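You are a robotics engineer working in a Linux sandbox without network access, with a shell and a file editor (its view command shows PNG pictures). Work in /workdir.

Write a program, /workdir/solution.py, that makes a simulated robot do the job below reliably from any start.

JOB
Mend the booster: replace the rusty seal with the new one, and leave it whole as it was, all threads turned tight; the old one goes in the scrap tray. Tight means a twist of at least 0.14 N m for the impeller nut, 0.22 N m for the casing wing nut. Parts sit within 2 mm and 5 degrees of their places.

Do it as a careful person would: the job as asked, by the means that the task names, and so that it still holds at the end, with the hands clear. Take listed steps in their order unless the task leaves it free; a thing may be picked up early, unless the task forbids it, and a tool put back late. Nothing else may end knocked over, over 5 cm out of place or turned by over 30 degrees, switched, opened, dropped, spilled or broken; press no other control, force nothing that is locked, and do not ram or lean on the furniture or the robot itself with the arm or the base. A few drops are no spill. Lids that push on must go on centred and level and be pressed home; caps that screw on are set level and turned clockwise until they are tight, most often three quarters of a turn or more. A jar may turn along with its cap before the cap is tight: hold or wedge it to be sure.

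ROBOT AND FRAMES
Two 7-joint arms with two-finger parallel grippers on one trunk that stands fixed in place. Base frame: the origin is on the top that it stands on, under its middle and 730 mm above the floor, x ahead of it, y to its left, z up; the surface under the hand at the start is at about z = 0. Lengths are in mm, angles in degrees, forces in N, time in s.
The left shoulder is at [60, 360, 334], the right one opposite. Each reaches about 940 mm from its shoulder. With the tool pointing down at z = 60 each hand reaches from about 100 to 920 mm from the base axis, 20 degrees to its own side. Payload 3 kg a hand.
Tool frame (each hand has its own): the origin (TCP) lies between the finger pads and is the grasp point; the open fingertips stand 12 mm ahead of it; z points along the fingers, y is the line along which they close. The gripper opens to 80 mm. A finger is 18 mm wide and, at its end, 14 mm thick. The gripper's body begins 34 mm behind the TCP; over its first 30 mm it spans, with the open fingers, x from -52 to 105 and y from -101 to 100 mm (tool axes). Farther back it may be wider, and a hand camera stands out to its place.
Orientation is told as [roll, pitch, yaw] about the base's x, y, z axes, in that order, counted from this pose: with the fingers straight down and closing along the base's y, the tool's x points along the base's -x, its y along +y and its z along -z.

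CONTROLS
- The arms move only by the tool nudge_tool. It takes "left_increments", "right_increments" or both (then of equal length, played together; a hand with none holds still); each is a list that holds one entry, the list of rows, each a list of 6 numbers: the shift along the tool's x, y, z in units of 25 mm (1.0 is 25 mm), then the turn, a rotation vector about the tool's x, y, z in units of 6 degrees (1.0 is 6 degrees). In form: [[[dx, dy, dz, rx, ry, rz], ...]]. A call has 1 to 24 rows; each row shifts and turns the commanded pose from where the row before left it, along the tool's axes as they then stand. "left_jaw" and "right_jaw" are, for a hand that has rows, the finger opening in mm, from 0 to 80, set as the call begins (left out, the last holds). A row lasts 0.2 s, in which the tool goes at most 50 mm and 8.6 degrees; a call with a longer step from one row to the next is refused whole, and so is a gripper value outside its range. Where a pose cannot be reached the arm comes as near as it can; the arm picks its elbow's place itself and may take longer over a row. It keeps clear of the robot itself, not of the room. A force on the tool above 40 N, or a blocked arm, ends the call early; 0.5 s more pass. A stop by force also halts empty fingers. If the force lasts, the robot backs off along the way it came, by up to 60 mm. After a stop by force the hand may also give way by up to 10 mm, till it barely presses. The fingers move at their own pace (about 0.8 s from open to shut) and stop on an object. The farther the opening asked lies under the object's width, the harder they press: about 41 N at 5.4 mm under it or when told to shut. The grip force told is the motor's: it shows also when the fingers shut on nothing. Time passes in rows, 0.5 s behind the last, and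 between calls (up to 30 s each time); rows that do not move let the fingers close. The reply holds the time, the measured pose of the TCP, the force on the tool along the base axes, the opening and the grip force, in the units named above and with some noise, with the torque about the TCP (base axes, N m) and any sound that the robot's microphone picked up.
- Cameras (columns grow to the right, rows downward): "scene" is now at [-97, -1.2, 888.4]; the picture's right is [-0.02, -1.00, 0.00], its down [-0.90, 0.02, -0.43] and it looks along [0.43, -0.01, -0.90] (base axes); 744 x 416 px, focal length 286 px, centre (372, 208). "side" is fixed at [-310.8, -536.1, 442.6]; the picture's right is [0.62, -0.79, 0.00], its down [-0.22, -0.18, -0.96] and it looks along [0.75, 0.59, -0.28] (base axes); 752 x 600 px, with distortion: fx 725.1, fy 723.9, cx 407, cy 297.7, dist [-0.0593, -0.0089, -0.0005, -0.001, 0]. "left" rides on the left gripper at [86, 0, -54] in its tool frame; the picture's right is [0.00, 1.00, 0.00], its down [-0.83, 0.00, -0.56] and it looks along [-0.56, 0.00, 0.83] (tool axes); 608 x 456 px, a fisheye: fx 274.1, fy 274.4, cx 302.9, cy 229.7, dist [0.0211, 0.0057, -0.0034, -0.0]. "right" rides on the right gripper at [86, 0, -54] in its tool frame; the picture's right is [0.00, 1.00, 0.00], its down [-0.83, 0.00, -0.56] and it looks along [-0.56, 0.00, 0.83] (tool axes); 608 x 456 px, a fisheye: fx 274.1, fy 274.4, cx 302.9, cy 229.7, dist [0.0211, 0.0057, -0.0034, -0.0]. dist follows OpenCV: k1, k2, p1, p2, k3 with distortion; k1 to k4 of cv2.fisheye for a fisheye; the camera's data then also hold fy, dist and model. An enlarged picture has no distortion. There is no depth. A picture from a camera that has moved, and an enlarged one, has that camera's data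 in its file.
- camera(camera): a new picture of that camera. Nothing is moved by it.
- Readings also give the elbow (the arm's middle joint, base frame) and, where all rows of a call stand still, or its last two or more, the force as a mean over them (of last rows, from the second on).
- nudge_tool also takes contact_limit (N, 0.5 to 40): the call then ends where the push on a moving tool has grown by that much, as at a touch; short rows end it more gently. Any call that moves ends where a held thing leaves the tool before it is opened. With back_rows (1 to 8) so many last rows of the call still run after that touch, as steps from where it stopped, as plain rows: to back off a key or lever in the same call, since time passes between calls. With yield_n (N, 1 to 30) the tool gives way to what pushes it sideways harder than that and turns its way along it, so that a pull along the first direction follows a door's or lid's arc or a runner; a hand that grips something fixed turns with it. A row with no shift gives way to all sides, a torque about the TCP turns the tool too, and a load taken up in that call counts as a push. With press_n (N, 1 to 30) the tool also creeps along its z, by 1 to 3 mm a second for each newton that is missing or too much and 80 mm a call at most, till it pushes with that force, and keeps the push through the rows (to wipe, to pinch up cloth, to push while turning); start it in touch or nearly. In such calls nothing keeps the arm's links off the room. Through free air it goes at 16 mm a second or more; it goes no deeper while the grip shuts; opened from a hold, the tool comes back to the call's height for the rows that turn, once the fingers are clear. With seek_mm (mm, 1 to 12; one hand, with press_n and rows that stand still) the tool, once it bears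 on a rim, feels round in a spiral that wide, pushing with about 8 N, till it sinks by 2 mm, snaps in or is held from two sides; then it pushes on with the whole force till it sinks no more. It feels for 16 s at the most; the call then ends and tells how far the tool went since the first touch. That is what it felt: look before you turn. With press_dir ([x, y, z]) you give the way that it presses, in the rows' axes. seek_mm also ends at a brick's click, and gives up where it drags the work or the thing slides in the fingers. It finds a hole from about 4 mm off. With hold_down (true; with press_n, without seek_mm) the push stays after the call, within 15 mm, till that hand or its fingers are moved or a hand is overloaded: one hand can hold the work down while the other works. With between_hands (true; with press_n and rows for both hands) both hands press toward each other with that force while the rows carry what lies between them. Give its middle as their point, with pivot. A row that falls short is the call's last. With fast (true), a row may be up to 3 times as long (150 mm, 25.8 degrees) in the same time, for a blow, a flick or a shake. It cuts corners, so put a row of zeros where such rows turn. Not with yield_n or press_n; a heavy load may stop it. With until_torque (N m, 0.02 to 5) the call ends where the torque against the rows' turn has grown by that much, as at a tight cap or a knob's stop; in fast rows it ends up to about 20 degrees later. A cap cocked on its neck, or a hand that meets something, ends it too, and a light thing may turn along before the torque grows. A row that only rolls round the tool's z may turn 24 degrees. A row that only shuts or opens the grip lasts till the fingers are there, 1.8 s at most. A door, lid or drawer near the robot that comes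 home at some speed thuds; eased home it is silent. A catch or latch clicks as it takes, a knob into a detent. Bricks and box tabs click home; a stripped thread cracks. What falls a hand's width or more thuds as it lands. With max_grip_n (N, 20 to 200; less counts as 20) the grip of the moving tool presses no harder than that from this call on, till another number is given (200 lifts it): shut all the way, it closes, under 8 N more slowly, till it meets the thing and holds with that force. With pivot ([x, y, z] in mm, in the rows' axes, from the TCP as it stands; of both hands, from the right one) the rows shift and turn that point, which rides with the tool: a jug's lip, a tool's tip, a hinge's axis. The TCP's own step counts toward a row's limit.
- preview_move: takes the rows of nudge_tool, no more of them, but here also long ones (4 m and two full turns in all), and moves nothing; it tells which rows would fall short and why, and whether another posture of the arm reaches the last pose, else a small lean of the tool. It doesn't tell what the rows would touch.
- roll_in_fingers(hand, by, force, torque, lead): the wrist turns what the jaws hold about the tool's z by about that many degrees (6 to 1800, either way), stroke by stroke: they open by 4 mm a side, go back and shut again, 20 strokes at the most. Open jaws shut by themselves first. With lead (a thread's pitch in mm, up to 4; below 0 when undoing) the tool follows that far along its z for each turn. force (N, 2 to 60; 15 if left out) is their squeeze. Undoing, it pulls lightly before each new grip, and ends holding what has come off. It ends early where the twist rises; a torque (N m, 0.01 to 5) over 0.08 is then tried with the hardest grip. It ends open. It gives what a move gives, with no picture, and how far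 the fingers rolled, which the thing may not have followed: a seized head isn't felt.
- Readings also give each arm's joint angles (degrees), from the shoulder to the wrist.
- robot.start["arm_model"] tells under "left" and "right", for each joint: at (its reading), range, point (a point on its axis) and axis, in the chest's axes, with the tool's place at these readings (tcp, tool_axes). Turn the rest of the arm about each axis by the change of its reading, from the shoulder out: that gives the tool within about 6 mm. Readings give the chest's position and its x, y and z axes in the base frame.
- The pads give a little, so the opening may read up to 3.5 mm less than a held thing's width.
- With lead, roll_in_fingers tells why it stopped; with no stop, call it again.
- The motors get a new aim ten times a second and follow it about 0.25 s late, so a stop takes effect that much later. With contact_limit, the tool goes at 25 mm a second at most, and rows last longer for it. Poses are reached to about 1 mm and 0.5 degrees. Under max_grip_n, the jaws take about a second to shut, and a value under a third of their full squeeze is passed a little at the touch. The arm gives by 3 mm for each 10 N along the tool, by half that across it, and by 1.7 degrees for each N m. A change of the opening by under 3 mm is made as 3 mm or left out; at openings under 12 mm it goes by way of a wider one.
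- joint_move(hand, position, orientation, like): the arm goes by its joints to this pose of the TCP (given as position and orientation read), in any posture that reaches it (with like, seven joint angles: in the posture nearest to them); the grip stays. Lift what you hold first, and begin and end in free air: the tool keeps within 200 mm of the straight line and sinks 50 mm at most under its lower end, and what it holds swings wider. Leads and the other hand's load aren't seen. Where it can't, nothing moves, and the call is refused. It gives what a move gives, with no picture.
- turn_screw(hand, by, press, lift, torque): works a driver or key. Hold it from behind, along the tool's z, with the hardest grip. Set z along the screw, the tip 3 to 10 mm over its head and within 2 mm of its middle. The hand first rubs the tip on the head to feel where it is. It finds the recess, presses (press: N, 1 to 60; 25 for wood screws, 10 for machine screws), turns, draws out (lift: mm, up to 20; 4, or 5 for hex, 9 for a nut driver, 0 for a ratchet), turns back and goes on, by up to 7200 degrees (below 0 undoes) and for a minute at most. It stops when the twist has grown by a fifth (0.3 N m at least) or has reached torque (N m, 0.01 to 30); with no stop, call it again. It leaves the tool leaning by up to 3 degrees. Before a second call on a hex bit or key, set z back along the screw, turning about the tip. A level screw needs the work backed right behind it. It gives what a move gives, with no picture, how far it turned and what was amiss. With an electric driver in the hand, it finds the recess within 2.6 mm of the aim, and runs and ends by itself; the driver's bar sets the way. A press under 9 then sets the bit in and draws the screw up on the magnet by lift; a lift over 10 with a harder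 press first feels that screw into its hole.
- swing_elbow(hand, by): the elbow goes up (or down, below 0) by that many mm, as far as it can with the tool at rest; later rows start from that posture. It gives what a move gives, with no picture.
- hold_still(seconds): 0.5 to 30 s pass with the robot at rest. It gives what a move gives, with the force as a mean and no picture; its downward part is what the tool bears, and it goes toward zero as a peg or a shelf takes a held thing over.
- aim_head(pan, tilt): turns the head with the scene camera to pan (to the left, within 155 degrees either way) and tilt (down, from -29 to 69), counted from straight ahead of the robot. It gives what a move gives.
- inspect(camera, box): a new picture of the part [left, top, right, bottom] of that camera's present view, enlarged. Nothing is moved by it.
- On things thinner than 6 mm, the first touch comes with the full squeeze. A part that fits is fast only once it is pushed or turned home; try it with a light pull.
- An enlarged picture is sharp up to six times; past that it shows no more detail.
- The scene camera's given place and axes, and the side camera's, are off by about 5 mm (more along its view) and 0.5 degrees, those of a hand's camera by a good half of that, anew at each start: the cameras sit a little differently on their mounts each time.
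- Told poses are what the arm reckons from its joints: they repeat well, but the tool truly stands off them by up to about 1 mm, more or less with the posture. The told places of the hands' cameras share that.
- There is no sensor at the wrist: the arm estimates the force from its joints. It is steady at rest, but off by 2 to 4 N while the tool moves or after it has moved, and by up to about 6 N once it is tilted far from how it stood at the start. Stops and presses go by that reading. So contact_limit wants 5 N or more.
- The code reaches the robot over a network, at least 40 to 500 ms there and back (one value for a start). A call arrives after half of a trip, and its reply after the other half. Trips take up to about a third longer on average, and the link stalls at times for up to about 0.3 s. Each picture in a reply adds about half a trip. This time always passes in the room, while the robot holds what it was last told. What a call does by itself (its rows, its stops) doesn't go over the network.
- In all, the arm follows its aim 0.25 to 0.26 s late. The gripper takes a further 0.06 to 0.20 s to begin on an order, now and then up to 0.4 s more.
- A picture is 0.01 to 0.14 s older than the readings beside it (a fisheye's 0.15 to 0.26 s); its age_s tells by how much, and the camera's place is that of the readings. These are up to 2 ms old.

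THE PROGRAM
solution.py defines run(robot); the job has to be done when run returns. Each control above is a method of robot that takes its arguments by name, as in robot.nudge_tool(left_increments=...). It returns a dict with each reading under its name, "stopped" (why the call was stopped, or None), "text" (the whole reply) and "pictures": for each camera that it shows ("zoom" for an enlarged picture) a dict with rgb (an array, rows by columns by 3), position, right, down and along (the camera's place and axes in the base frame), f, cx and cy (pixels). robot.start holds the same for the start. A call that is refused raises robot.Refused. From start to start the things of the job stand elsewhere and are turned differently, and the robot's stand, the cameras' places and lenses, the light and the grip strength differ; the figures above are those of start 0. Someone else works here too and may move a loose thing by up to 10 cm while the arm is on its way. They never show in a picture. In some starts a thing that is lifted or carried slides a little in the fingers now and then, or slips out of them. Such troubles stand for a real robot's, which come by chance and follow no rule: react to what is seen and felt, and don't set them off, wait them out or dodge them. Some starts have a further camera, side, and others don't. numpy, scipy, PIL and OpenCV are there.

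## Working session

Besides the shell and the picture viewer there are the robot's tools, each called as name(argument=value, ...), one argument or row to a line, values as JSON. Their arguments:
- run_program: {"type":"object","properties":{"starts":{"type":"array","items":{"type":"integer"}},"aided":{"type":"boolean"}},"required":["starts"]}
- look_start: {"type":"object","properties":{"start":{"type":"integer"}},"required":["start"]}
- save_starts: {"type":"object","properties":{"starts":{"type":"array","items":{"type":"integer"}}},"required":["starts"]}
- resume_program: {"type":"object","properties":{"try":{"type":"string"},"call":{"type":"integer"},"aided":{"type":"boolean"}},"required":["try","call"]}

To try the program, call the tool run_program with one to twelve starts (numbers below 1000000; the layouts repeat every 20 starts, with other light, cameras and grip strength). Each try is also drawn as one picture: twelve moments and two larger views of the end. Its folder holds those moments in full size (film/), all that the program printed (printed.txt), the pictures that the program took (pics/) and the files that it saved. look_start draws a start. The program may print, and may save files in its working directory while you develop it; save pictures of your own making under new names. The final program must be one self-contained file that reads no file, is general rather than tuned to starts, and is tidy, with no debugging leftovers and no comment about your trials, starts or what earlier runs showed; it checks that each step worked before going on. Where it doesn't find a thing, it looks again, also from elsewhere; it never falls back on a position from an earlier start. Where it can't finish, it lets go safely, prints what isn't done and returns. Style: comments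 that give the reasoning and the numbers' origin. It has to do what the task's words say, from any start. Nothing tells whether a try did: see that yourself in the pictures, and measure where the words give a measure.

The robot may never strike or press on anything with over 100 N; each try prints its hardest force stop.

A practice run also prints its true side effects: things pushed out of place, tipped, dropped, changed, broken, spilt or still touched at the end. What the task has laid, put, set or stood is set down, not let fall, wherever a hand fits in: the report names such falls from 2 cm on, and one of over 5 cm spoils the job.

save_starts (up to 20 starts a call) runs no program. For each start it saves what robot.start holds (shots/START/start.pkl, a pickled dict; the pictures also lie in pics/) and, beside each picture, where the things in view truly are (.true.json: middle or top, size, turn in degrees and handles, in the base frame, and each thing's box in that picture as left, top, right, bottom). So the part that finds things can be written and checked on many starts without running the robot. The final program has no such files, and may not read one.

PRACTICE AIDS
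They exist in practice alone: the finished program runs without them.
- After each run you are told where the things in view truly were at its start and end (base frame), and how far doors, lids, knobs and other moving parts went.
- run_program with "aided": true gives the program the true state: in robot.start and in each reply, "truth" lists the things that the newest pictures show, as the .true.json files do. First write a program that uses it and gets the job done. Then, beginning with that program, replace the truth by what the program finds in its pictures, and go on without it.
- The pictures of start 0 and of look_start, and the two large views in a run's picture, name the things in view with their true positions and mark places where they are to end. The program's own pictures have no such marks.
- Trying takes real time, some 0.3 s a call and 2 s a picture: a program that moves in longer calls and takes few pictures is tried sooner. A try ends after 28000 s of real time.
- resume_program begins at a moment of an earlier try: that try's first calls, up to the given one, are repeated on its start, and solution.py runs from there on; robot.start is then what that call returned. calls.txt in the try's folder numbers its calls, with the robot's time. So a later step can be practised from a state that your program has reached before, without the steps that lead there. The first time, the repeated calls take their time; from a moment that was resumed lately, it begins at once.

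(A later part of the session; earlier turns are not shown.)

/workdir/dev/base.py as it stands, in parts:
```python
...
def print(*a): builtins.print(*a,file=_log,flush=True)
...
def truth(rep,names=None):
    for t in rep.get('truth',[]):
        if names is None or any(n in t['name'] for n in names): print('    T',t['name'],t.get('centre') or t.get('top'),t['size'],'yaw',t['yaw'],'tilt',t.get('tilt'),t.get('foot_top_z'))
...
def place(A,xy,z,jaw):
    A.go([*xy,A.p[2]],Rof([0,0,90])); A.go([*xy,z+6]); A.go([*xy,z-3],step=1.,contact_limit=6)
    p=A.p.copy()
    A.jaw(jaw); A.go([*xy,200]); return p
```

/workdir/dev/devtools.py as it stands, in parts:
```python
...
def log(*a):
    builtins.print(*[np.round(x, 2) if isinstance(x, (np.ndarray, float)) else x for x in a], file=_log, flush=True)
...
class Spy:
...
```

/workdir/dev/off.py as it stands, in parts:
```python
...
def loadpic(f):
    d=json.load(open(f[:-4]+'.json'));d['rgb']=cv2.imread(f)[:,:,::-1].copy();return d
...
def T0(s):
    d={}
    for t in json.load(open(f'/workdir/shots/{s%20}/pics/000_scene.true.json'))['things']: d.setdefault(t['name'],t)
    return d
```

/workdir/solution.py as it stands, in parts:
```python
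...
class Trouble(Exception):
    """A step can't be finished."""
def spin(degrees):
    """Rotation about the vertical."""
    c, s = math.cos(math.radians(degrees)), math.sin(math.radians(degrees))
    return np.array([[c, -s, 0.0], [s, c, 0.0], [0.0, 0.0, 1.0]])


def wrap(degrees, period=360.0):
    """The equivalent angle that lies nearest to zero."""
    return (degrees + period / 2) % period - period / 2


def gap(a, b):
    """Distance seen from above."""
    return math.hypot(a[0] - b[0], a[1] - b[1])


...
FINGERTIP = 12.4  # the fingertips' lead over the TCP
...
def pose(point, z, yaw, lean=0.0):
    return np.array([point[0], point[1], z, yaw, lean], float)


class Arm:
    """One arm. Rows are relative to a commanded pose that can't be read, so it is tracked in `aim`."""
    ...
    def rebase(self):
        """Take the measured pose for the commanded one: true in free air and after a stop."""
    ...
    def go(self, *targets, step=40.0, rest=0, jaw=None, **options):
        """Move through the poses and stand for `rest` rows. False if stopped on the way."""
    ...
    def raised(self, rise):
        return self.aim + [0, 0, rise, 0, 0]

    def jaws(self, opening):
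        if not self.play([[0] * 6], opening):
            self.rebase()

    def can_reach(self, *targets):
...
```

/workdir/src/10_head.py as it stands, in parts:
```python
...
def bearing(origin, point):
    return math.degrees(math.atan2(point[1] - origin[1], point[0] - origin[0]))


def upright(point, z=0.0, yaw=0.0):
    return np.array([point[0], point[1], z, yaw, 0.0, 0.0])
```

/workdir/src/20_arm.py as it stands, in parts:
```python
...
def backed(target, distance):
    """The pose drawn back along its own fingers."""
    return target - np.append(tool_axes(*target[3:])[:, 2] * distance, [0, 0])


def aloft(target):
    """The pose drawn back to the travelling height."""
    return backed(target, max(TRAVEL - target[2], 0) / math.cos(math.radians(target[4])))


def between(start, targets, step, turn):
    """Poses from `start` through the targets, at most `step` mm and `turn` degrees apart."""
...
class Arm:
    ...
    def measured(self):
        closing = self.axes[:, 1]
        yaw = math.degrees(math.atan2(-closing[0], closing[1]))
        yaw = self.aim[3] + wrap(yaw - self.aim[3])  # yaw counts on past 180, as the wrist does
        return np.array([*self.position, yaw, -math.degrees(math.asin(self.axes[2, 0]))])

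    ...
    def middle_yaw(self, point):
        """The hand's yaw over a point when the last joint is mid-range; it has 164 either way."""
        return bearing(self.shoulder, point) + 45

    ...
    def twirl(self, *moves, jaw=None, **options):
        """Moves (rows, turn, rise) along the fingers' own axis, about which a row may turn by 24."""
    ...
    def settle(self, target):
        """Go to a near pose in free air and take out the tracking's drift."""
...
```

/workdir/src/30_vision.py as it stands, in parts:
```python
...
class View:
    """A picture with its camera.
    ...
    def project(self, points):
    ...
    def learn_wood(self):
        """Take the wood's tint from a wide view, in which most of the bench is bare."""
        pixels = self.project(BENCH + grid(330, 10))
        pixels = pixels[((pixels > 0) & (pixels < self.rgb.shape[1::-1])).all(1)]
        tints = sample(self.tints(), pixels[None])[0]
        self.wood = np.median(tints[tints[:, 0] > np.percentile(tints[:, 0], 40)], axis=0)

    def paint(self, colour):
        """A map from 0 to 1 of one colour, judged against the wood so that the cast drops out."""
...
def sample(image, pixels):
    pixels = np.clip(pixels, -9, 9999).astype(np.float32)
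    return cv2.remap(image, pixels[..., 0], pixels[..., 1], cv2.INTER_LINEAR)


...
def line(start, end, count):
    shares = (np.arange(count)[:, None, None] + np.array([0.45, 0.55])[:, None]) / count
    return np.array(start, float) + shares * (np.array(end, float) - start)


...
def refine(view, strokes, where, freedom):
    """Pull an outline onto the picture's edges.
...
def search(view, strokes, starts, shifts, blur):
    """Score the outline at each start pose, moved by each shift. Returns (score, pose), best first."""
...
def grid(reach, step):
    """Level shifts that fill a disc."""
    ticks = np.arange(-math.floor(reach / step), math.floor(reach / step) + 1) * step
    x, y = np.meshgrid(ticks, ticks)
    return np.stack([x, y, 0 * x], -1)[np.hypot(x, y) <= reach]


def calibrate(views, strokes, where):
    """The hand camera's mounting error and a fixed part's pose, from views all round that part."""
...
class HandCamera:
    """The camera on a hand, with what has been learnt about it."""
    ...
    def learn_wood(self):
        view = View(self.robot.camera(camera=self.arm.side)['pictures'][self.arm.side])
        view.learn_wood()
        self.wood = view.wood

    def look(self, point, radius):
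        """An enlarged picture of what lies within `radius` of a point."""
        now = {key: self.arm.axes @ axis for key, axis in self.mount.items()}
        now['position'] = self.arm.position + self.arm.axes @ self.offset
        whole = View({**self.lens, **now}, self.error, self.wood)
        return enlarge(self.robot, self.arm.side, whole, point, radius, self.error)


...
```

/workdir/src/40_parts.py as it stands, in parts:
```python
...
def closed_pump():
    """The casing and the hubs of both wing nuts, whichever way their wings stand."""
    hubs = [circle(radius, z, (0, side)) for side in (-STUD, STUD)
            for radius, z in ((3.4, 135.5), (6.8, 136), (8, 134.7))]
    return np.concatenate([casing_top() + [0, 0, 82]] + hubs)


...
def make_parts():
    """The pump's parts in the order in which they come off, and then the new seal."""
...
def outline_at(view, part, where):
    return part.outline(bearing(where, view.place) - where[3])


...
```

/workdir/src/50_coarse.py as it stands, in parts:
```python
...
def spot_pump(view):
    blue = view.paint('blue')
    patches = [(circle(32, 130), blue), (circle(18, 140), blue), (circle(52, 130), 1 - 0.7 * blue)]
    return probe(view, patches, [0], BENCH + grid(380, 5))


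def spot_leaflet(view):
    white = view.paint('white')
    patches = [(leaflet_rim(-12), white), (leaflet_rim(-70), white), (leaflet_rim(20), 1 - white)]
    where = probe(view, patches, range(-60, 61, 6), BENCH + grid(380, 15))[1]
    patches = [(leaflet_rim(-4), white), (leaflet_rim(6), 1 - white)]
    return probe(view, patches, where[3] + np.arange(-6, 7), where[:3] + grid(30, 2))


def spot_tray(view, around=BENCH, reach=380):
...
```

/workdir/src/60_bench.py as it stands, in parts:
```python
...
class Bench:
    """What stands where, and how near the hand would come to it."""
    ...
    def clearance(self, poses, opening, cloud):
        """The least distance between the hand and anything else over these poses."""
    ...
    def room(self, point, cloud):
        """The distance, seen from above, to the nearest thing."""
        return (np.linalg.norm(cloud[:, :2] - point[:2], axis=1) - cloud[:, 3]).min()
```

```bash
cd /workdir && cat > src/70_hand.py <<'E'
# ------------------------------------------------------------------ finding and handling

SEEN = 0.55  # share of an outline on edges from which a part counts as found
MARGIN = 6.0  # between the hand and anything that it isn't meant to touch
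SHUT = (4, 0, 0)  # a twirl's wait for the fingers: 0.8 s


class Hand:
    """Finds, takes and sets down parts with the right arm.

    `hold` is the held part's foot from the TCP, in level axes that turn with the hand, then the
    part's yaw less the hand's, and the lean at which the part hangs upright.
    """

    def __init__(self, robot, parts):
        self.robot = robot
        self.arm = Arm(robot, 'right')
        self.camera = HandCamera(robot, self.arm)
        self.bench = Bench(parts, self.arm.shoulder)
        self.held = self.hold = None

    # -- moving

    def travel(self, target, jaw=None):
        """Up to the travelling height, across, and down along the fingers."""
        if not self.arm.go(aloft(self.arm.aim), aloft(target), target, rest=1, jaw=jaw):
            raise Trouble(f'the arm was stopped on its way ({self.arm.stop})')
        self.arm.aim[:3] += 0.5 * (self.arm.position - target[:3])

    def choose(self, targets, opening, ignore=None):
        """The first of the poses that the hand can get to without touching anything, or None."""
        cloud = self.bench.cloud(ignore)
        for target in targets:
            if abs(target[3] - self.arm.middle_yaw(target)) > 150:
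                continue
            if self.bench.clearance([target], opening, cloud) < MARGIN:
                continue
            way = between(aloft(self.arm.aim), [aloft(target), target], 20, 12)
            if (self.bench.clearance(way, opening, cloud) >= MARGIN
                    and self.arm.can_reach(aloft(self.arm.aim), aloft(target), target)):
                return target
        return None

    def yaws(self, point, phase=0.0, period=15.0):
        """The hand's yaws over a point that equal `phase`, the easiest for the wrist first."""
        middle = self.arm.middle_yaw(point)
        yaws = middle + wrap(phase - middle, period) + np.arange(-360, 361, period)
        return sorted(yaws[abs(yaws - middle) <= 150], key=lambda yaw: abs(yaw - middle))

    def hover(self, point):
        """Go where the camera sees a point of the bench, as nearly over it as can be."""
        places = [point[:2] + (self.bench.pump[:2] - point[:2]) * share for share in (0, 0.25, 0.5, 0.75, 1)]
        # The camera looks back under the hand, so it should be on the side away from the pump.
        outward = bearing(point, self.bench.pump)
        targets = (pose(place, TRAVEL, yaw) for place in places
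                   for yaw in sorted(self.yaws(place, period=30), key=lambda yaw: abs(wrap(yaw - outward))))
        target = self.choose(targets, self.arm.opening)
        if target is None:
            raise Trouble('there is no free place to look from')
        self.travel(target)

    # -- finding

    def sight(self, part, guess, reach, turn):
        """Look for a part near a guess, from where the hand is. Returns its pose or None."""
        view = self.camera.look(guess[:3] + [0, 0, part.height / 2], part.radius + reach + 10)
        where, share = fit(view, part, guess, reach, turn)
        if reach > 30 and share > SEEN / 2:  # a wide picture is too coarse to be sure
            return self.sight(part, where, 5, 15)
        return where if share >= SEEN else None

    def find(self, part):
        """Look where the part was last seen, and then ever farther round that place."""
        last = part.where
        self.hover(last)
        where = self.sight(part, last, 15, 30)
        for offset in sorted(grid(330, 110), key=np.linalg.norm):
            if where is not None:
                part.where = where
                return
            middle = upright(last[:3] + offset, 0, last[3])
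            if 50 < middle[0] < 700 and abs(middle[1]) < 500:  # on the bench
                self.hover(middle)
                where = self.sight(part, middle, 110, 180)
        raise Trouble(f'the {part.name} is nowhere to be seen')

    def find_tray(self):
        view = self.camera.look(self.bench.tray, 190)
        score, where = spot_tray(view, self.bench.tray[:3], 130)
        if score > 0.5:
            self.bench.tray = where
        return score > 0.5

    # -- taking

    def grips(self, part):
        """Poses for taking a part off the bench: upright ones first, then ever more leaning."""
        where = part.where
        for lean in (0, 10, 18, 25, 30):
            dip = 9.5 * math.sin(math.radians(lean))  # of the fingertips' corner
            for yaw in self.yaws(where, where[3], part.period or 15):
                yield pose(where, where[2] + part.grip + dip, yaw, lean)

    def grasp(self, part, target):
        """Come down round a part whose place is known, and shut. True if it is in the fingers."""
        arm = self.arm
        if not (arm.settle(backed(target, min(part.height, 25) + FINGERTIP + 3 - min(part.grip, 15)))
                and arm.go(target, step=3, contact_limit=8)):
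            return False
        arm.jaws(0)
        if abs(arm.opening - part.width) > 2:
            arm.jaws(part.jaw)
            return False
        self.take_in(part, part.where)
        return True

    def take_in(self, part, where):
        """Note how a part that stands at `where` lies in the fingers."""
        hand = self.arm.measured()
        offset = spin(-hand[3]) @ (where[:3] - hand[:3])
        self.held, part.where = part, None
        self.hold = np.array([offset[0], 0.0, offset[2], where[3] - hand[3], hand[4]])

    def take(self, part):
        """Take a part off the bench. It may be moved at any time, so look again on the way down."""
        for _ in range(5):
            self.find(part)
            target = self.choose(self.grips(part), part.jaw, ignore=part)
            if target is None:
                raise Trouble(f'the hand has no room to take the {part.name}')
            self.travel(backed(target, 50), jaw=part.jaw)
            where = self.sight(part, part.where, 4, 10)
            if where is None:
                continue
            target[:2], target[3] = where[:2], target[3] + where[3] - part.where[3]
            part.where = where
            if self.grasp(part, target):
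                return
        raise Trouble(f"the {part.name} couldn't be taken")

    # -- holding

    def carried(self):
        """Where the held part should be."""
        hand = self.arm.measured()
        foot = hand[:3] + spin(hand[3]) @ self.hold[:3]
        return upright(foot, foot[2], hand[3] + self.hold[3])

    def bring(self, where, yaw):
        """The hand's pose that puts the held part's foot at `where`."""
        return np.array([*(where[:3] - spin(yaw) @ self.hold[:3]), yaw, self.hold[4]])

    def see_held(self):
        """Where the held part is. It can slide between the pads, and swing about their line."""
        part, expected = self.held, self.carried()
        view = self.camera.look(expected[:3] + [0, 0, self.held.grip * 0.6], part.radius + 12)
        ahead, closing, up = spin(self.arm.aim[3]).T
        swing = np.array([*np.cross(closing, -part.grip * up) * math.radians(1), 0, *closing[:2]])
        strokes = outline_at(view, part, expected)
        starts = [expected + swing * tilt + [0, 0, 0, turn, 0, 0] for tilt in (-8, 0, 8)
                  for turn in ((-20, -10, 0, 10, 20) if part.pitch == 1 else (0,))]
        best = search(view, strokes, starts, grid(5, 0.5) @ [ahead, up, up], 0.4)[0][1]
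        freedom = [[*ahead, 0, 0, 0], [*closing * 0.5, 0, 0, 0], [*up, 0, 0, 0], swing * 3,
                   [0, 0, 0, 3 if part.period else 0, 0, 0]]
        return refine(view, strokes, best, freedom)

    # -- setting down

    def set_down(self, where, yaw):
        """Lower the held part till it stands at `where`, let go, and draw back."""
        arm, part = self.arm, self.held
        target = self.bring(where, yaw)
        self.travel(backed(target, 25))
        if arm.go(target + [0, 0, 6, 0, 0], step=3, contact_limit=8):
            arm.go(target - [0, 0, 4, 0, 0], step=1, contact_limit=6)
        foot = self.carried()
        self.release(upright(foot, where[2], foot[3]))

    def release(self, where):
        part, self.held = self.held, None
        part.where = where
        self.arm.jaws(part.jaw)
        self.arm.go(backed(self.arm.aim, 30), step=15)
        self.arm.rebase()

    def spots(self, part):
        """Free places on the bench for a part, the handiest first."""
        cloud, pump = self.bench.cloud(), self.bench.pump
        # Nearer than 330 to its shoulder, the arm has to swing its elbow out.
        spots = [spot for spot in pump[:3] + grid(420, 20)
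                 if 130 < spot[0] < 600 and abs(spot[1]) < 420 and 330 < gap(spot, self.arm.shoulder) < 720
                 and self.bench.room(spot, cloud) > part.radius + 45]
        return sorted(spots, key=lambda spot: gap(spot, pump))

    def is_bare(self, spot, radius):
        view = self.camera.look(spot, radius + 10)
        return sample(view.paint('wood'), view.project(spot + grid(radius, 2))[None]).mean() > 0.9

    def park(self):
        """Set the held part down on bare wood, where it can be taken again with the hand upright."""
        part, refused = self.held, []
        for spot in self.spots(part):
            if any(gap(spot, other) < 60 for other in refused):
                continue
            cloud = self.bench.cloud()
            roomy = [target for target in (self.bring(spot, yaw) for yaw in self.yaws(spot, period=30)[:6])
                     if self.bench.clearance([target, pose(spot, part.grip, target[3])], part.jaw, cloud) > 20]
            target = self.choose(roomy, part.jaw)
            if target is None:
                continue
            self.travel(aloft(target))
            if self.is_bare(spot, part.radius + 25):
                return self.set_down(spot, target[3])
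            refused.append(spot)
        raise Trouble(f'there is no free place for the {part.name}')


E
cat > src/80_job.py <<'E'
# ------------------------------------------------------------------ the job

class Job(Hand):
    """The work on the pump."""

    # -- getting to know the bench

    def survey(self):
        """With both arms out of the way, the head camera shows roughly where everything is."""
        left, bench = Arm(self.robot, 'left'), self.bench
        left.go(pose(left.aim, max(left.aim[2], 400), 0), pose((480, 440), 540, 0))
        self.arm.go(pose(self.arm.aim, max(self.arm.aim[2], 400), 0), pose((520, -400), 480, 0), jaw=80)
        self.robot.aim_head(pan=0, tilt=64)
        head = View(self.robot.camera(camera='scene')['pictures']['scene'])
        head.learn_wood()
        bench.pump, bench.leaflet, bench.tray = spot_pump(head)[1], spot_leaflet(head)[1], spot_tray(head)[1]
        return head

    def measure_pump(self):
        """Views all round the pump give its place and the hand camera's mounting error together."""
        bench, views = self.bench, []
        self.arm.go(pose(bench.pump, 400, 45), pose(bench.pump, 260, 90), rest=1)
        self.camera.learn_wood()
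        view = self.camera.look(bench.pump[:3] + [0, 0, 135], 100)
        starts = [upright(bench.pump, 0, yaw) for yaw in range(-12, 13, 3)]
        rough = search(view, closed_pump(), starts, grid(35, 1), 1.0)[0][1]
        for shift, z, yaw in (((0, 0), 178, 90), ((0, 0), 178, 0), ((0, 0), 178, 180),
                              ((0, 55), 190, 90), ((-45, -15), 215, 90), ((45, -15), 215, 90)):
            if not self.arm.go(pose(rough[:2] + shift, z, yaw), rest=1):
                raise Trouble(f'the arm was stopped over the pump ({self.arm.stop})')
            views.append(self.camera.look(rough[:3] + [0, 0, 137], 85))
        self.camera.error, pump, shares = calibrate(views, closed_pump(), rough)
        if np.median(shares) < SEEN:
            raise Trouble("the pump couldn't be measured")
        # The head camera's error shifts all that it saw alike.
        for where in (bench.leaflet, bench.tray):
            where[:2] += pump[:2] - bench.pump[:2]
        bench.pump = pump
        for part in bench.parts[:-1]:
            part.where = self.seat(part)

    def seat(self, part):
        pump = self.bench.pump
        return upright(pump[:3] + spin(pump[3]) @ [0, part.side, 0], part.seat, pump[3])

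    def work_yaw(self, part):
        """The studs must pass beside the hand's body; with the casing, the camera must see both lugs."""
        return self.bench.pump[3] + (0 if part.radius > 40 else 90)

    # -- taking apart

    def stroke_start(self, nut, turn):
        """The hand's yaw from which a stroke of `turn` is centred in the wrist's range."""
        start = self.arm.middle_yaw(nut.where) - turn / 2
        return start + wrap(nut.where[3] - start, nut.period)

    def is_fast(self):
        """A light pull. The arm gives 3 mm for 10 N, so on a threaded nut the hand stays behind."""
        before = self.arm.position[2]
        self.arm.twirl((2, 0, 4), (1, 0, 0))
        return self.arm.position[2] - before < 2.2

    def regrip(self, nut, turn, height):
        """Open, roll by `turn`, and come round the nut again with the TCP at `height`."""
        arm = self.arm
        rows = math.ceil(abs(turn) / 23)
        if nut.period == 180:  # the fingers have to pass over the wings
            over = height - nut.grip + nut.height + FINGERTIP + 3
            moves = (2, 0, 0), (2, 0, over - arm.aim[2]), (rows, turn, 0), (3, 0, height - over)
        else:
            moves = (2, 0, 0), (rows, turn, height - arm.aim[2])
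        if not arm.twirl(*moves, jaw=nut.jaw):
            raise Trouble(f'the fingers were stopped at the {nut.name} ({arm.stop})')

    def unscrew(self, nut):
        arm, seat = self.arm, self.seat(nut)
        self.travel(pose(seat, nut.seat + nut.grip + 45, 90), jaw=nut.jaw)
        where = self.sight(nut, seat, 2, nut.period / 2)
        if where is None:
            raise Trouble(f"the {nut.name} isn't on its thread")
        nut.where = upright(seat, nut.seat, where[3])
        start = pose(seat, nut.seat + nut.grip, self.stroke_start(nut, 180))
        arm.go(backed(start, 30))
        if not self.grasp(nut, start):
            raise Trouble(f"the {nut.name} couldn't be gripped")
        # The threads are some 8 mm long. Half a turn brings wings and flats back as they stood.
        for stroke in range(1, 25):
            arm.twirl(SHUT, (8, 180, nut.pitch / 2), jaw=0)
            if stroke > 6 and not self.is_fast():
                return
            self.regrip(nut, start[3] - arm.aim[3], start[2] + stroke * nut.pitch / 2)
        self.release(seat)
        raise Trouble(f"the {nut.name} doesn't come off")

    def pull_off(self, part):
        """Lift a part off the shaft or the studs."""
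        arm, seat = self.arm, self.seat(part)
        target = pose(seat, part.seat + part.grip, self.work_yaw(part))
        self.travel(pose(seat, max(SHAFT_TOP, part.seat + part.height) + 30, target[3]), jaw=part.jaw)
        if self.sight(part, seat, 2, 0) is None:
            raise Trouble(f"the {part.name} isn't on its seat")
        if not self.grasp(part, target):
            raise Trouble(f"the {part.name} couldn't be gripped")
        if not arm.go(arm.raised(STUD_TOP + 3 - part.seat), step=4):
            raise Trouble(f"the {part.name} doesn't come off")

    def scrap(self):
        """Stand the held seal on the tray's floor, 4 over the bench."""
        self.hover(self.bench.tray)
        if not self.find_tray():
            raise Trouble("the scrap tray isn't to be seen")
        tray = self.bench.tray
        spots = [tray[:3] + spin(tray[3]) @ shift + [0, 0, 4] for shift in sorted(grid(16, 8), key=np.linalg.norm)]
        target = self.choose((self.bring(spot, yaw) for spot in spots for yaw in self.yaws(spot)), self.held.jaw)
        if target is None:
            raise Trouble('the hand has no room at the scrap tray')
        self.set_down(upright(target[:3] + spin(target[3]) @ self.hold[:3], 4), target[3])

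    def strip(self):
        for part in self.bench.parts[:-1]:
            if part.pitch:
                self.unscrew(part)
            else:
                self.pull_off(part)
            self.travel(aloft(self.arm.aim))
            self.see_held()
            if part.name == 'rusty seal':
                self.scrap()
            else:
                self.park()


E
cat > dev/spyjob.py <<'E'


# dev: log every fit against the truth, and fall back on the truth
TN = {'left wing nut': 'casing wing nut', 'right wing nut': 'casing wing nut', 'casing': 'blue booster casing', 'impeller nut': 'impeller nut',
      'impeller': 'closed pump impeller', 'spacer': 'white seal spacer', 'rusty seal': 'rusty seal', 'new seal': 'new seal'}
SPY = None; CHEAT = True
def true_where(part, near, seen=True):
    ts = (SPY.seen if seen else SPY.truth).get(TN[part.name], [])
    if not ts: return None
    t = min(ts, key=lambda t: gap(t['centre'], near))
    yaw = t['yaw'] + (90 if part.name == 'casing' else 0)
    c = np.array(t['centre'], float)
    if part.name == 'casing': c += spin(yaw) @ [11.3, 0, 0]
    return np.array([c[0], c[1], t['foot_top_z'][0], yaw, t.get('tilt', 0), 0])
def note_fit(kind, part, where, share, guess):
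    t = true_where(part, guess)
    SPY.pics[-1].update(kind=kind, part=part.name, where=list(map(float, where)), guess=list(map(float, guess)), share=share, true=None if t is None else t.tolist(), error=list(map(float, JOB.camera.error)), wood=None if JOB.camera.wood is None else list(map(float, JOB.camera.wood)))
    json.dump(SPY.pics, open('pics.json', 'w'))
    log('FIT', kind, part.name, where, 'share %.2f' % share, 'guess', np.round(where - guess, 1), 'true', t)
    return t
_fit = fit
def fit(view, part, guess, reach, turn=0.0, *a, **k):
    where, share = _fit(view, part, guess, reach, turn, *a, **k)
    t = note_fit('fit%d' % reach, part, where, share, guess)
    if CHEAT and t is not None and gap(t, guess) < reach + 3:
        bad = gap(t, where) > 2.5 or (part.period and abs(wrap(t[3] - where[3], part.period)) > 8)
        if bad or share < SEEN: log('CHEAT', 'bad' if bad else 'share')
        if bad: where = upright(t, guess[2], guess[3] + wrap(t[3] - guess[3], 360 if part.name == 'casing' else part.period) if part.period else guess[3])
        share = 1
    return where, share
_see_held = Hand.see_held
def see_held(self):
    where, share = _see_held(self)
    note_fit('held', self.held, where, share, self.carried())
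    return where, share
Hand.see_held = see_held
_is_bare = Hand.is_bare
def is_bare(self, spot, radius):
    r = _is_bare(self, spot, radius); SPY.pics[-1].update(kind='bare', where=list(map(float, spot)), radius=radius); log('BARE', spot, r); return r
Hand.is_bare = is_bare
def dev_job(robot):
    global SPY, JOB
    SPY = Spy(robot); JOB = Job(SPY, make_parts()); return JOB
def save_state(job, name='state.pkl'):
    pickle.dump(dict(error=job.camera.error, wood=job.camera.wood, lens=job.camera.lens, mount=job.camera.mount, offset=job.camera.offset, pump=job.bench.pump, tray=job.bench.tray, leaflet=job.bench.leaflet,
                     parts=[p.where for p in job.bench.parts], aim=job.arm.aim, n=SPY.n), open(name, 'wb'))
    log('STATE', name, SPY.n)
E
cat > dev/t11.py <<'E'
def run(robot):
    job = dev_job(robot)
    try:
        head = job.survey()
        log('survey', job.bench.pump, job.bench.leaflet, job.bench.tray)
        job.measure_pump()
        log('pump', job.bench.pump, job.camera.error, SPY.truth['blue booster casing'][0]['centre'])
        job.bench.parts[-1].where = upright(SPY.truth['new seal'][0]['centre'])
        job.find(job.bench.parts[-1])
        job.strip()
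        job.travel(pose(job.bench.pump, TRAVEL, 90))
        save_state(job)
    except Trouble as t:
        print('TROUBLE', t); log('TROUBLE', t)
E
cat > dev/mk.sh <<'E'
#!/bin/bash
cd /workdir; cat src/*.py dev/devtools.py dev/spyjob.py $1 > solution.py; python3 -m py_compile solution.py && python3 -m pyflakes solution.py 2>/dev/null | head
E
chmod +x dev/mk.sh; dev/mk.sh dev/t11.py; python3 - <<'E'
import sys,time;sys.path.insert(0,'/workdir/dev')
from off import *
import pickle
for s in range(20):
    v=View(loadpic(f'/workdir/shots/{s}/pics/000_scene.png'));v.learn_wood();t=T0(s)
    a,b,c=spot_pump(v),spot_leaflet(v),spot_tray(v);l=t['booster pump leaflet'];ly=l['yaw']+90
    foot=np.array(l['centre'])-spin(ly)@[96.5,0,0]
    print(s,v.wood,'%.2f %.2f %.2f'%(a[0],b[0],c[0]),a[1][:2]-t['blue booster casing']['centre'][:2]-[11.3,0],b[1][:2]-foot[:2],b[1][3]-ly,c[1][:2]-t['scrap tray']['top'][:2])
E
```

```text
0 [0.33 0.14 4.57] 0.73 0.95 1.00 [-10.3  10. ] [2.31 3.9 ] 1.0 [1. 5.]
1 [0.52 0.21 4.64] 0.72 0.70 1.00 [-14.3  -5. ] [-5.03 -3.09] 0.0 [-1. -4.]
2 [0.51 0.2  4.76] 0.70 0.86 1.00 [-9.3 10. ] [0.13 7.41] 0.0 [1. 8.]
3 [0.4  0.15 4.68] 0.72 0.91 1.00 [ -9.3 -10. ] [ -1.32 -13.  ] 1.0 [  1. -10.]
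4 [0.47 0.18 4.77] 0.71 0.93 1.00 [-9.3  5. ] [-4.87 -2.41] 0.0 [-3.  0.]
5 [0.54 0.24 4.46] 0.77 0.88 1.00 [-4.3 15. ] [ 5.56 15.43] 1.0 [ 7. 13.]
6 [0.52 0.21 4.62] 0.75 0.99 1.00 [-4.3  0. ] [6.5 4. ] 1.0 [8. 2.]
7 [0.36 0.13 4.37] 0.76 0.92 1.00 [-5.3  5. ] [-0.63 -0.05] 1.0 [ 4. -1.]
8 [0.38 0.14 4.69] 0.73 0.95 1.00 [-9.3 10. ] [-0.22  6.76] -1.0 [-1.  7.]
9 [0.39 0.17 4.72] 0.72 0.96 1.00 [-10.3   0. ] [ 1.49 -1.32] 1.0 [-1.  0.]
10 [0.33 0.1  4.68] 0.72 0.93 0.99 [ -4.3 -10. ] [ 2.78 -9.24] -1.0 [ 2. -6.]
11 [0.5  0.19 4.67] 0.70 0.95 1.00 [-4.3  5. ] [5.44 3.63] 0.0 [2. 3.]
12 [0.3  0.13 4.73] 0.77 0.99 1.00 [-5.3 10. ] [1.97 7.09] -1.0 [0. 5.]
13 [0.53 0.23 4.49] 0.73 0.97 1.00 [-14.3  -5. ] [-5.51 -7.68] -1.0 [-7. -5.]
14 [0.57 0.24 4.67] 0.73 0.73 1.00 [-9.3  0. ] [-1.22 -1.76] 0.0 [ 4. -2.]
15 [0.37 0.16 4.62] 0.76 0.60 1.00 [-4.3  5. ] [10.44  5.63] -1.0 [5. 5.]
16 [0.41 0.17 4.55] 0.75 0.96 0.99 [-10.3  10. ] [2.21 3.98] 0.0 [-1.  2.]
17 [0.34 0.14 4.65] 0.72 0.78 1.00 [0.7 5. ] [11.56  8.43] 0.0 [10.  9.]
18 [0.37 0.16 4.68] 0.72 0.96 1.00 [-4.3  0. ] [5.56 0.43] 0.0 [3. 4.]
19 [0.33 0.12 4.46] 0.74 0.94 1.00 [-15.3   5. ] [-4.03 -2.09] 0.0 [-5.  2.]
```

```bash
cd /workdir && sed -i 's/patches = \[(circle(32, 130), blue), (circle(18, 140), blue), (circle(52, 130), 1 - 0.7 \* blue)\]/patches = [(circle(32, 114), blue), (circle(18, 124), blue), (circle(52, 114), 1 - 0.7 * blue)]/' src/50_coarse.py && dev/mk.sh dev/t11.py
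```

```text
(no output)
```

run_program(
  starts=[9,0,4],
  aided=true,
)

```text
start 9: the program ran to its end; ended at 352 s after 132 calls; force stops 0; side effects: sp casing is still touched; picture: runs/011_start9/film.png
truly, at the start (base frame, mm): new seal middle [253.0, 170.0, 8.0], turned -162.0 degrees; blue booster casing middle [244.0, 40.0, 116.0], turned -90.0 degrees; impeller nut middle [255.0, 40.0, 125.0], turned -90.0 degrees; casing wing nut middle [255.0, 98.0, 137.0], turned -90.0 degrees; casing wing nut middle [255.0, -18.0, 137.0], turned -90.0 degrees; scrap tray top [253.0, -102.0, 4.0], turned 93.0 degrees; booster pump leaflet middle [546.0, -22.0, 133.0], turned -89.0 degrees
truly, at the end (base frame, mm): new seal middle [253.0, 170.0, 8.0], turned -162.0 degrees; closed pump impeller middle [255.0, 40.0, 113.0], turned -90.0 degrees; blue booster casing middle [264.0, 314.0, 187.0], turned 60.0 degrees; impeller nut middle [255.0, 40.0, 125.0], turned -90.0 degrees; casing wing nut middle [175.0, 200.0, 10.0], turned -56.0 degrees; casing wing nut middle [335.0, 201.0, 10.0], turned -92.0 degrees; rusty seal middle [255.0, 40.0, 90.0], turned -90.0 degrees; scrap tray top [253.0, -102.0, 4.0], turned 93.0 degrees
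TROUBLE there is no free place for the casing

start 0: the program ran to its end; ended at 385 s after 147 calls; force stops 0; side effects: sp casing is still touched; picture: runs/011_start0/film.png
truly, at the start (base frame, mm): new seal middle [329.0, 146.0, 8.0], turned -34.0 degrees; blue booster casing middle [294.0, 40.0, 116.0], turned -90.0 degrees; casing wing nut middle [305.0, 98.0, 137.0], turned -90.0 degrees; casing wing nut middle [305.0, -18.0, 137.0], turned -90.0 degrees; scrap tray top [281.0, -105.0, 4.0], turned 35.0 degrees; booster pump leaflet middle [537.0, 45.0, 133.0], turned -99.0 degrees
truly, at the end (base frame, mm): new seal middle [329.0, 146.0, 8.0], turned -34.0 degrees; closed pump impeller middle [305.0, 40.0, 113.0], turned -90.0 degrees; blue booster casing middle [499.0, -310.0, 187.0], turned -30.0 degrees; impeller nut middle [305.0, 40.0, 125.0], turned -90.0 degrees; casing wing nut middle [165.0, -20.0, 10.0], turned -153.0 degrees; casing wing nut middle [246.0, 200.0, 10.0], turned -90.0 degrees; rusty seal middle [305.0, 40.0, 90.0], turned -90.0 degrees; scrap tray top [281.0, -105.0, 4.0], turned 35.0 degrees; cream cooling fan middle [425.0, -585.0, 10.0], turned -90.0 degrees; scrap tray middle [281.0, -105.0, 13.0], turned 35.0 degrees; booster pump leaflet middle [537.0, 45.0, 133.0], turned -99.0 degrees
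TROUBLE there is no free place for the casing

start 4: the program ran to its end; ended at 290 s after 110 calls; force stops 0; side effects: none; picture: runs/011_start4/film.png
truly, at the start (base frame, mm): new seal middle [143.0, 265.0, 8.0], turned 28.0 degrees; blue booster casing middle [293.0, 40.0, 116.0], turned -90.0 degrees; casing wing nut middle [305.0, 98.0, 137.0], turned -90.0 degrees; casing wing nut middle [305.0, -18.0, 137.0], turned -90.0 degrees; scrap tray top [285.0, -160.0, 4.0], turned -90.0 degrees; booster pump leaflet middle [545.0, 5.0, 133.0], turned -95.0 degrees
truly, at the end (base frame, mm): new seal middle [143.0, 265.0, 8.0], turned 28.0 degrees; closed pump impeller middle [305.0, 40.0, 113.0], turned -90.0 degrees; blue booster casing middle [293.0, 40.0, 116.0], turned -90.0 degrees; impeller nut middle [305.0, 40.0, 125.0], turned -90.0 degrees; casing wing nut middle [164.0, -19.0, 10.0], turned -178.0 degrees; casing wing nut middle [305.0, -18.0, 142.0], turned 93.0 degrees; scrap tray top [285.0, -160.0, 4.0], turned -90.0 degrees; scrap tray middle [285.0, -160.0, 13.0], turned -90.0 degrees; booster pump leaflet middle [545.0, 5.0, 133.0], turned -95.0 degrees
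TROUBLE the arm was stopped on its way (stopped in row 2 (right hand): the held thing left the tool; the commanded pose is now the measured one)
```

```bash
cd /workdir; cut -c1-230 runs/011_start4/log.txt | sed -n '1,400p' | grep -v "preview every" | awk 'NR<48 || NR>88'
```

```text
  #1 t2 nudge l 7  [480.0, 439.6, 539.7] [-0.1, 0.0, 0.0] F [0.5, -0.8, -1.9] Mz -0.01 op 80.0 q7 -8.5  
  #2 t5 nudge r 9 jaw=80.0 [520.4, -399.0, 479.6] [0.1, 0.1, 0.2] F [0.6, -1.0, 0.1] Mz -0.04 op 80.0 q7 -3.2  
  #3 t7 aim_h r 0 pan=0 tilt=64 [520.4, -399.0, 479.6] [0.1, 0.1, 0.1] F [0.8, -1.0, 0.0] Mz -0.05 op 80.0 q7 -3.2  
  #4 camera scene
survey [300.  45.   0.   0.   0.   0.] [444.  13.   0.  -5.   0.   0.] [ 284. -160.    0.   90.    0.    0.]
  #5 t13 nudge r 20  [300.0, 44.2, 259.4] [0.0, 0.2, 90.0] F [0.0, -0.3, -0.3] Mz -0.04 op 80.0 q7 -34.1  
  #6 camera right
  #7 inspect right
  #8 t16 nudge r 4  [304.4, 36.3, 176.9] [0.0, -0.1, 90.0] F [0.6, 0.5, -0.8] Mz -0.01 op 80.0 q7 -31.3  
  #9 inspect right
  #10 t20 nudge r 13  [304.8, 36.2, 176.9] [0.0, 0.1, -0.1] F [0.5, -0.6, -1.1] Mz 0.02 op 80.0 q7 58.8  
  #11 inspect right
  #12 t25 nudge r 24  [304.7, 36.6, 176.7] [-0.2, -0.1, -179.9] F [0.6, -1.7, -1.4] Mz -0.01 op 80.0 q7 -121.6  
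  #13 t26 nudge r 1  [304.7, 36.6, 176.8] [-0.2, -0.1, 179.8] F [0.6, -1.7, -1.3] Mz 0.0 op 80.0 q7 -121.3  
  #14 inspect right
  #15 t30 nudge r 13  [304.9, 90.7, 189.6] [0.2, 0.1, 89.9] F [1.1, -0.5, -1.2] Mz -0.04 op 80.0 q7 -25.4  
  #16 inspect right
  #17 t32 nudge r 4  [259.8, 20.9, 214.2] [0.2, 0.0, 90.0] F [1.0, 0.1, -1.4] Mz -0.21 op 80.0 q7 -32.9  
  #18 inspect right
  #19 t34 nudge r 4  [349.6, 21.2, 214.1] [0.3, 0.1, 90.0] F [0.2, 0.1, 0.5] Mz -0.08 op 80.0 q7 -38.2  
  #20 inspect right
pump [304.29  39.56   0.     0.09   0.     0.  ] [ 0.9   2.24 -0.84  0.02  0.01  0.01] [293.0, 40.0, 116.0]
  #21 preview right hand would fall short: row 23, 24 (row 23: the arm would meet the other arm; short by 9.0 mm and 6.0 degrees; no clear posture reaches the last pose from here; it does with the tool turned by [0.0, 15.0, 0.0] d
  #23 t38 nudge r 9  [182.7, 208.2, 214.2] [-0.1, 0.0, 29.9] F [0.7, 0.2, -1.4] Mz -0.11 op 80.0 q7 54.7  
  #24 inspect right
FIT fit15 new seal [143.25 263.59   1.17   0.     0.     0.  ] share 0.79 guess [ 0.2 -1.4  1.2  0.   0.   0. ] true [143. 265.   0.  28.   0.   0.]
  #25 t41 nudge r 11 jaw=28.0 [304.3, 96.9, 186.2] [-0.1, 0.0, 89.9] F [-0.4, -1.3, -0.3] Mz -0.03 op 28.5 q7 -23.5  
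  #26 inspect right
FIT fit2 left wing nut [304.09  97.65 126.9   89.89   0.     0.  ] share 0.87 guess [-0.1  0.1 -0.1 89.8  0.   0. ] true [305.  98. 127. -90.   0.   0.]
  #27 t43 nudge r 1  [303.8, 97.4, 171.8] [-0.1, 0.0, 89.9] F [1.7, -0.7, -0.4] Mz -0.17 op 28.5 q7 -22.2  
  #28 t44 nudge r 2  [303.9, 97.2, 162.1] [-0.1, 0.0, 89.9] F [0.9, -0.5, -1.9] Mz -0.13 op 28.5 q7 -21.4  
  #29 t45 nudge r 2  [303.9, 97.2, 162.2] [-0.1, 0.0, 89.9] F [0.9, -0.6, -1.8] Mz -0.13 op 28.5 q7 -21.4  
  #30 t46 nudge r 2  [304.5, 97.9, 161.7] [-0.1, 0.0, 89.9] F [2.2, 0.5, -0.4] Mz -0.07 op 28.5 q7 -21.3  
  #31 t48 nudge r 7 contact_limit=8 [305.1, 98.0, 140.7] [-0.1, 0.0, 89.9] F [0.8, 0.5, 0.1] Mz -0.07 op 28.5 q7 -20.5  
  #32 t49 nudge r 1 jaw=0.0 [304.6, 98.1, 140.9] [-0.1, 0.0, 89.9] F [-2.0, -0.4, 1.5] Mz -0.07 op 14.8 q7 -20.5  
  #33 t52 nudge r 12 jaw=0.0 [304.4, 96.6, 141.6] [0.0, -0.3, -90.0] F [0.6, -2.4, 0.3] Mz -0.06 op 14.4 q7 -187.8  
  #34 t56 nudge r 15 jaw=28.0 [304.6, 97.8, 141.9] [0.2, 0.0, 89.9] F [2.1, 1.0, 0.0] Mz -0.07 op 28.5 q7 -19.4  
  #35 t60 nudge r 12 jaw=0.0 [304.8, 96.9, 142.2] [0.1, -0.3, -89.6] F [-1.1, -3.0, -2.2] Mz -0.16 op 14.4 q7 -184.9  
  #36 t64 nudge r 15 jaw=28.0 [304.0, 98.2, 143.2] [-0.1, -0.2, 90.0] F [0.7, 0.4, -0.8] Mz -0.1 op 28.5 q7 -18.1  
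  #37 t68 nudge r 12 jaw=0.0 [304.6, 96.8, 143.5] [0.0, -0.2, -89.9] F [-1.2, -4.3, -0.5] Mz 0.06 op 14.4 q7 -181.6  
  #38 t72 nudge r 15 jaw=28.0 [304.0, 98.0, 143.8] [0.2, -0.1, 89.9] F [0.8, 0.3, -0.4] Mz -0.11 op 28.5 q7 -17.1  
  #39 t76 nudge r 12 jaw=0.0 [304.6, 96.8, 144.1] [0.0, -0.3, -90.1] F [-0.5, -4.0, -3.3] Mz 0.05 op 14.4 q7 -179.2  
  #40 t80 nudge r 15 jaw=28.0 [304.3, 97.5, 144.3] [0.1, 0.0, 89.9] F [0.4, -0.9, 0.6] Mz -0.02 op 28.5 q7 -16.0  
  #41 t83 nudge r 12 jaw=0.0 [304.6, 97.2, 144.6] [0.2, -0.2, -89.9] F [-0.4, -1.2, -0.4] Mz -0.13 op 14.4 q7 -177.5  
  #42 t87 nudge r 15 jaw=28.0 [303.9, 97.8, 145.4] [0.1, 0.0, 90.0] F [1.1, 0.8, -0.7] Mz -0.08 op 28.5 q7 -15.7  
  #43 t91 nudge r 12 jaw=0.0 [304.4, 97.3, 145.5] [0.2, -0.1, -89.9] F [-0.4, -2.6, -4.7] Mz -0.04 op 14.4 q7 -175.6  
  #44 t95 nudge r 15 jaw=28.0 [304.9, 97.6, 145.8] [-0.2, 0.1, 89.8] F [2.3, -0.2, 0.7] Mz -0.07 op 28.5 q7 -14.0  
  #84 t193 nudge r 12 jaw=0.0 [304.5, -18.6, 141.7] [0.3, 0.1, -90.1] F [5.7, 6.8, -5.6] Mz -0.19 op 14.8 q7 -207.5  
  #85 t198 nudge r 15 jaw=28.0 [304.8, -19.4, 142.6] [-0.2, 0.2, 89.5] F [0.6, -1.6, -0.3] Mz -0.12 op 27.7 q7 -33.6  
  #86 t202 nudge r 12 jaw=0.0 [304.3, -18.5, 143.4] [0.3, 0.1, -90.3] F [4.2, 4.4, 1.1] Mz -0.23 op 14.8 q7 -207.7  
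  #87 t206 nudge r 15 jaw=28.0 [304.7, -19.1, 142.8] [0.0, 0.3, 89.4] F [0.5, -1.0, 0.9] Mz -0.07 op 27.7 q7 -33.8  
  #88 t211 nudge r 12 jaw=0.0 [304.5, -18.4, 144.0] [0.2, -0.1, -90.2] F [0.2, -2.5, 0.7] Mz -0.1 op 14.4 q7 -207.4  
  #89 t215 nudge r 15 jaw=28.0 [304.5, -19.2, 144.3] [-0.2, 0.2, 89.7] F [-0.3, 0.0, 0.3] Mz -0.13 op 27.7 q7 -33.4  
  #90 t219 nudge r 12 jaw=0.0 [304.4, -18.2, 144.7] [0.5, 0.1, -90.2] F [0.4, 4.6, 0.2] Mz -0.23 op 14.4 q7 -206.7  
  #91 t224 nudge r 15 jaw=28.0 [304.7, -19.2, 145.1] [-0.2, 0.3, 89.5] F [0.5, -0.6, -1.7] Mz -0.02 op 27.7 q7 -32.8  
  #92 t228 nudge r 12 jaw=0.0 [304.4, -18.1, 145.8] [0.3, 0.0, -90.2] F [1.7, 5.3, 0.1] Mz -0.03 op 14.4 q7 -206.9  
  #93 t233 nudge r 15 jaw=28.0 [304.8, -19.1, 145.8] [-0.1, 0.1, 89.5] F [0.5, -0.2, -0.6] Mz -0.07 op 27.7 q7 -33.2  
  #94 t238 nudge r 12 jaw=0.0 [304.5, -18.1, 146.3] [0.2, -0.2, -90.0] F [1.5, 3.1, -2.2] Mz -0.09 op 14.4 q7 -207.2  
  #95 t242 nudge r 15 jaw=28.0 [305.1, -19.0, 145.9] [-0.2, 0.2, 89.4] F [-0.2, -0.1, 0.3] Mz -0.08 op 27.7 q7 -32.8  
  #96 t247 nudge r 12 jaw=0.0 [304.5, -18.3, 146.7] [0.4, 0.0, -90.3] F [3.0, 6.9, -1.3] Mz -0.38 op 14.4 q7 -207.3  
  #97 t248 nudge r 3  [304.3, -19.3, 148.0] [0.3, 0.0, -90.3] F [5.0, 7.1, -15.9] Mz -0.36 op 14.4 q7 -203.7  
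  #98 t253 nudge r 15 jaw=28.0 [304.9, -19.2, 147.4] [-0.2, 0.4, 89.5] F [-0.1, -0.9, -0.2] Mz -0.21 op 27.7 q7 -32.4  
  #99 t257 nudge r 12 jaw=0.0 [304.4, -18.3, 147.9] [0.2, 0.1, -90.0] F [2.5, 3.3, 0.1] Mz -0.27 op 14.4 q7 -207.8  
  #100 t258 nudge r 3  [304.5, -19.2, 149.0] [0.2, 0.2, -90.1] F [5.5, 9.8, -13.1] Mz -0.25 op 14.4 q7 -204.9  
  #101 t263 nudge r 15 jaw=28.0 [304.6, -18.8, 148.3] [-0.2, 0.2, 89.8] F [0.3, 0.2, 0.1] Mz -0.03 op 27.7 q7 -32.4  
  #102 t267 nudge r 12 jaw=0.0 [304.6, -18.3, 149.0] [0.3, -0.2, -90.0] F [1.2, 6.6, 0.4] Mz -0.23 op 14.4 q7 -208.0  
  #103 t269 nudge r 3  [304.4, -18.9, 150.0] [0.3, -0.2, -90.1] F [5.7, 8.7, -12.1] Mz -0.2 op 14.4 q7 -206.8  
  #104 t273 nudge r 15 jaw=28.0 [304.7, -19.4, 148.8] [0.0, 0.2, 89.6] F [0.2, -0.1, 0.1] Mz -0.27 op 27.7 q7 -32.7  
  #105 t277 nudge r 12 jaw=0.0 [304.3, -17.7, 149.2] [0.4, -0.1, -90.0] F [-0.1, 3.9, -0.5] Mz -0.2 op 14.4 q7 -207.9  
  #106 t279 nudge r 3  [304.5, -18.2, 150.5] [0.4, 0.0, -90.0] F [2.9, 8.4, -14.0] Mz -0.17 op 14.4 q7 -207.0  
  #107 t283 nudge r 15 jaw=28.0 [304.2, -19.6, 149.1] [-0.1, 0.3, 89.7] F [0.4, -0.4, -1.2] Mz -0.09 op 27.7 q7 -32.4  
  #108 t287 nudge r 12 jaw=0.0 [304.4, -17.5, 149.8] [0.2, -0.1, -90.2] F [2.3, 6.0, -1.8] Mz -0.18 op 14.4 q7 -208.5  
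  #109 t288 nudge r 3  [304.4, -17.5, 155.3] [0.2, 0.0, -90.1] F [-0.1, 5.3, -1.4] Mz -0.18 op 3.1 q7 -206.3  
  #110 t290 nudge r 3  [304.4, -18.0, 211.4] [0.3, -0.1, -90.3] F [0.4, -0.8, -1.5] Mz -0.07 op 0.0 q7 -196.5 stopped in row 2 (right hand): the held thing left the tool; the commanded pose is now the measured one 
TROUBLE the arm was stopped on its way (stopped in row 2 (right hand): the held thing left the tool; the commanded pose is now the measured one)
```

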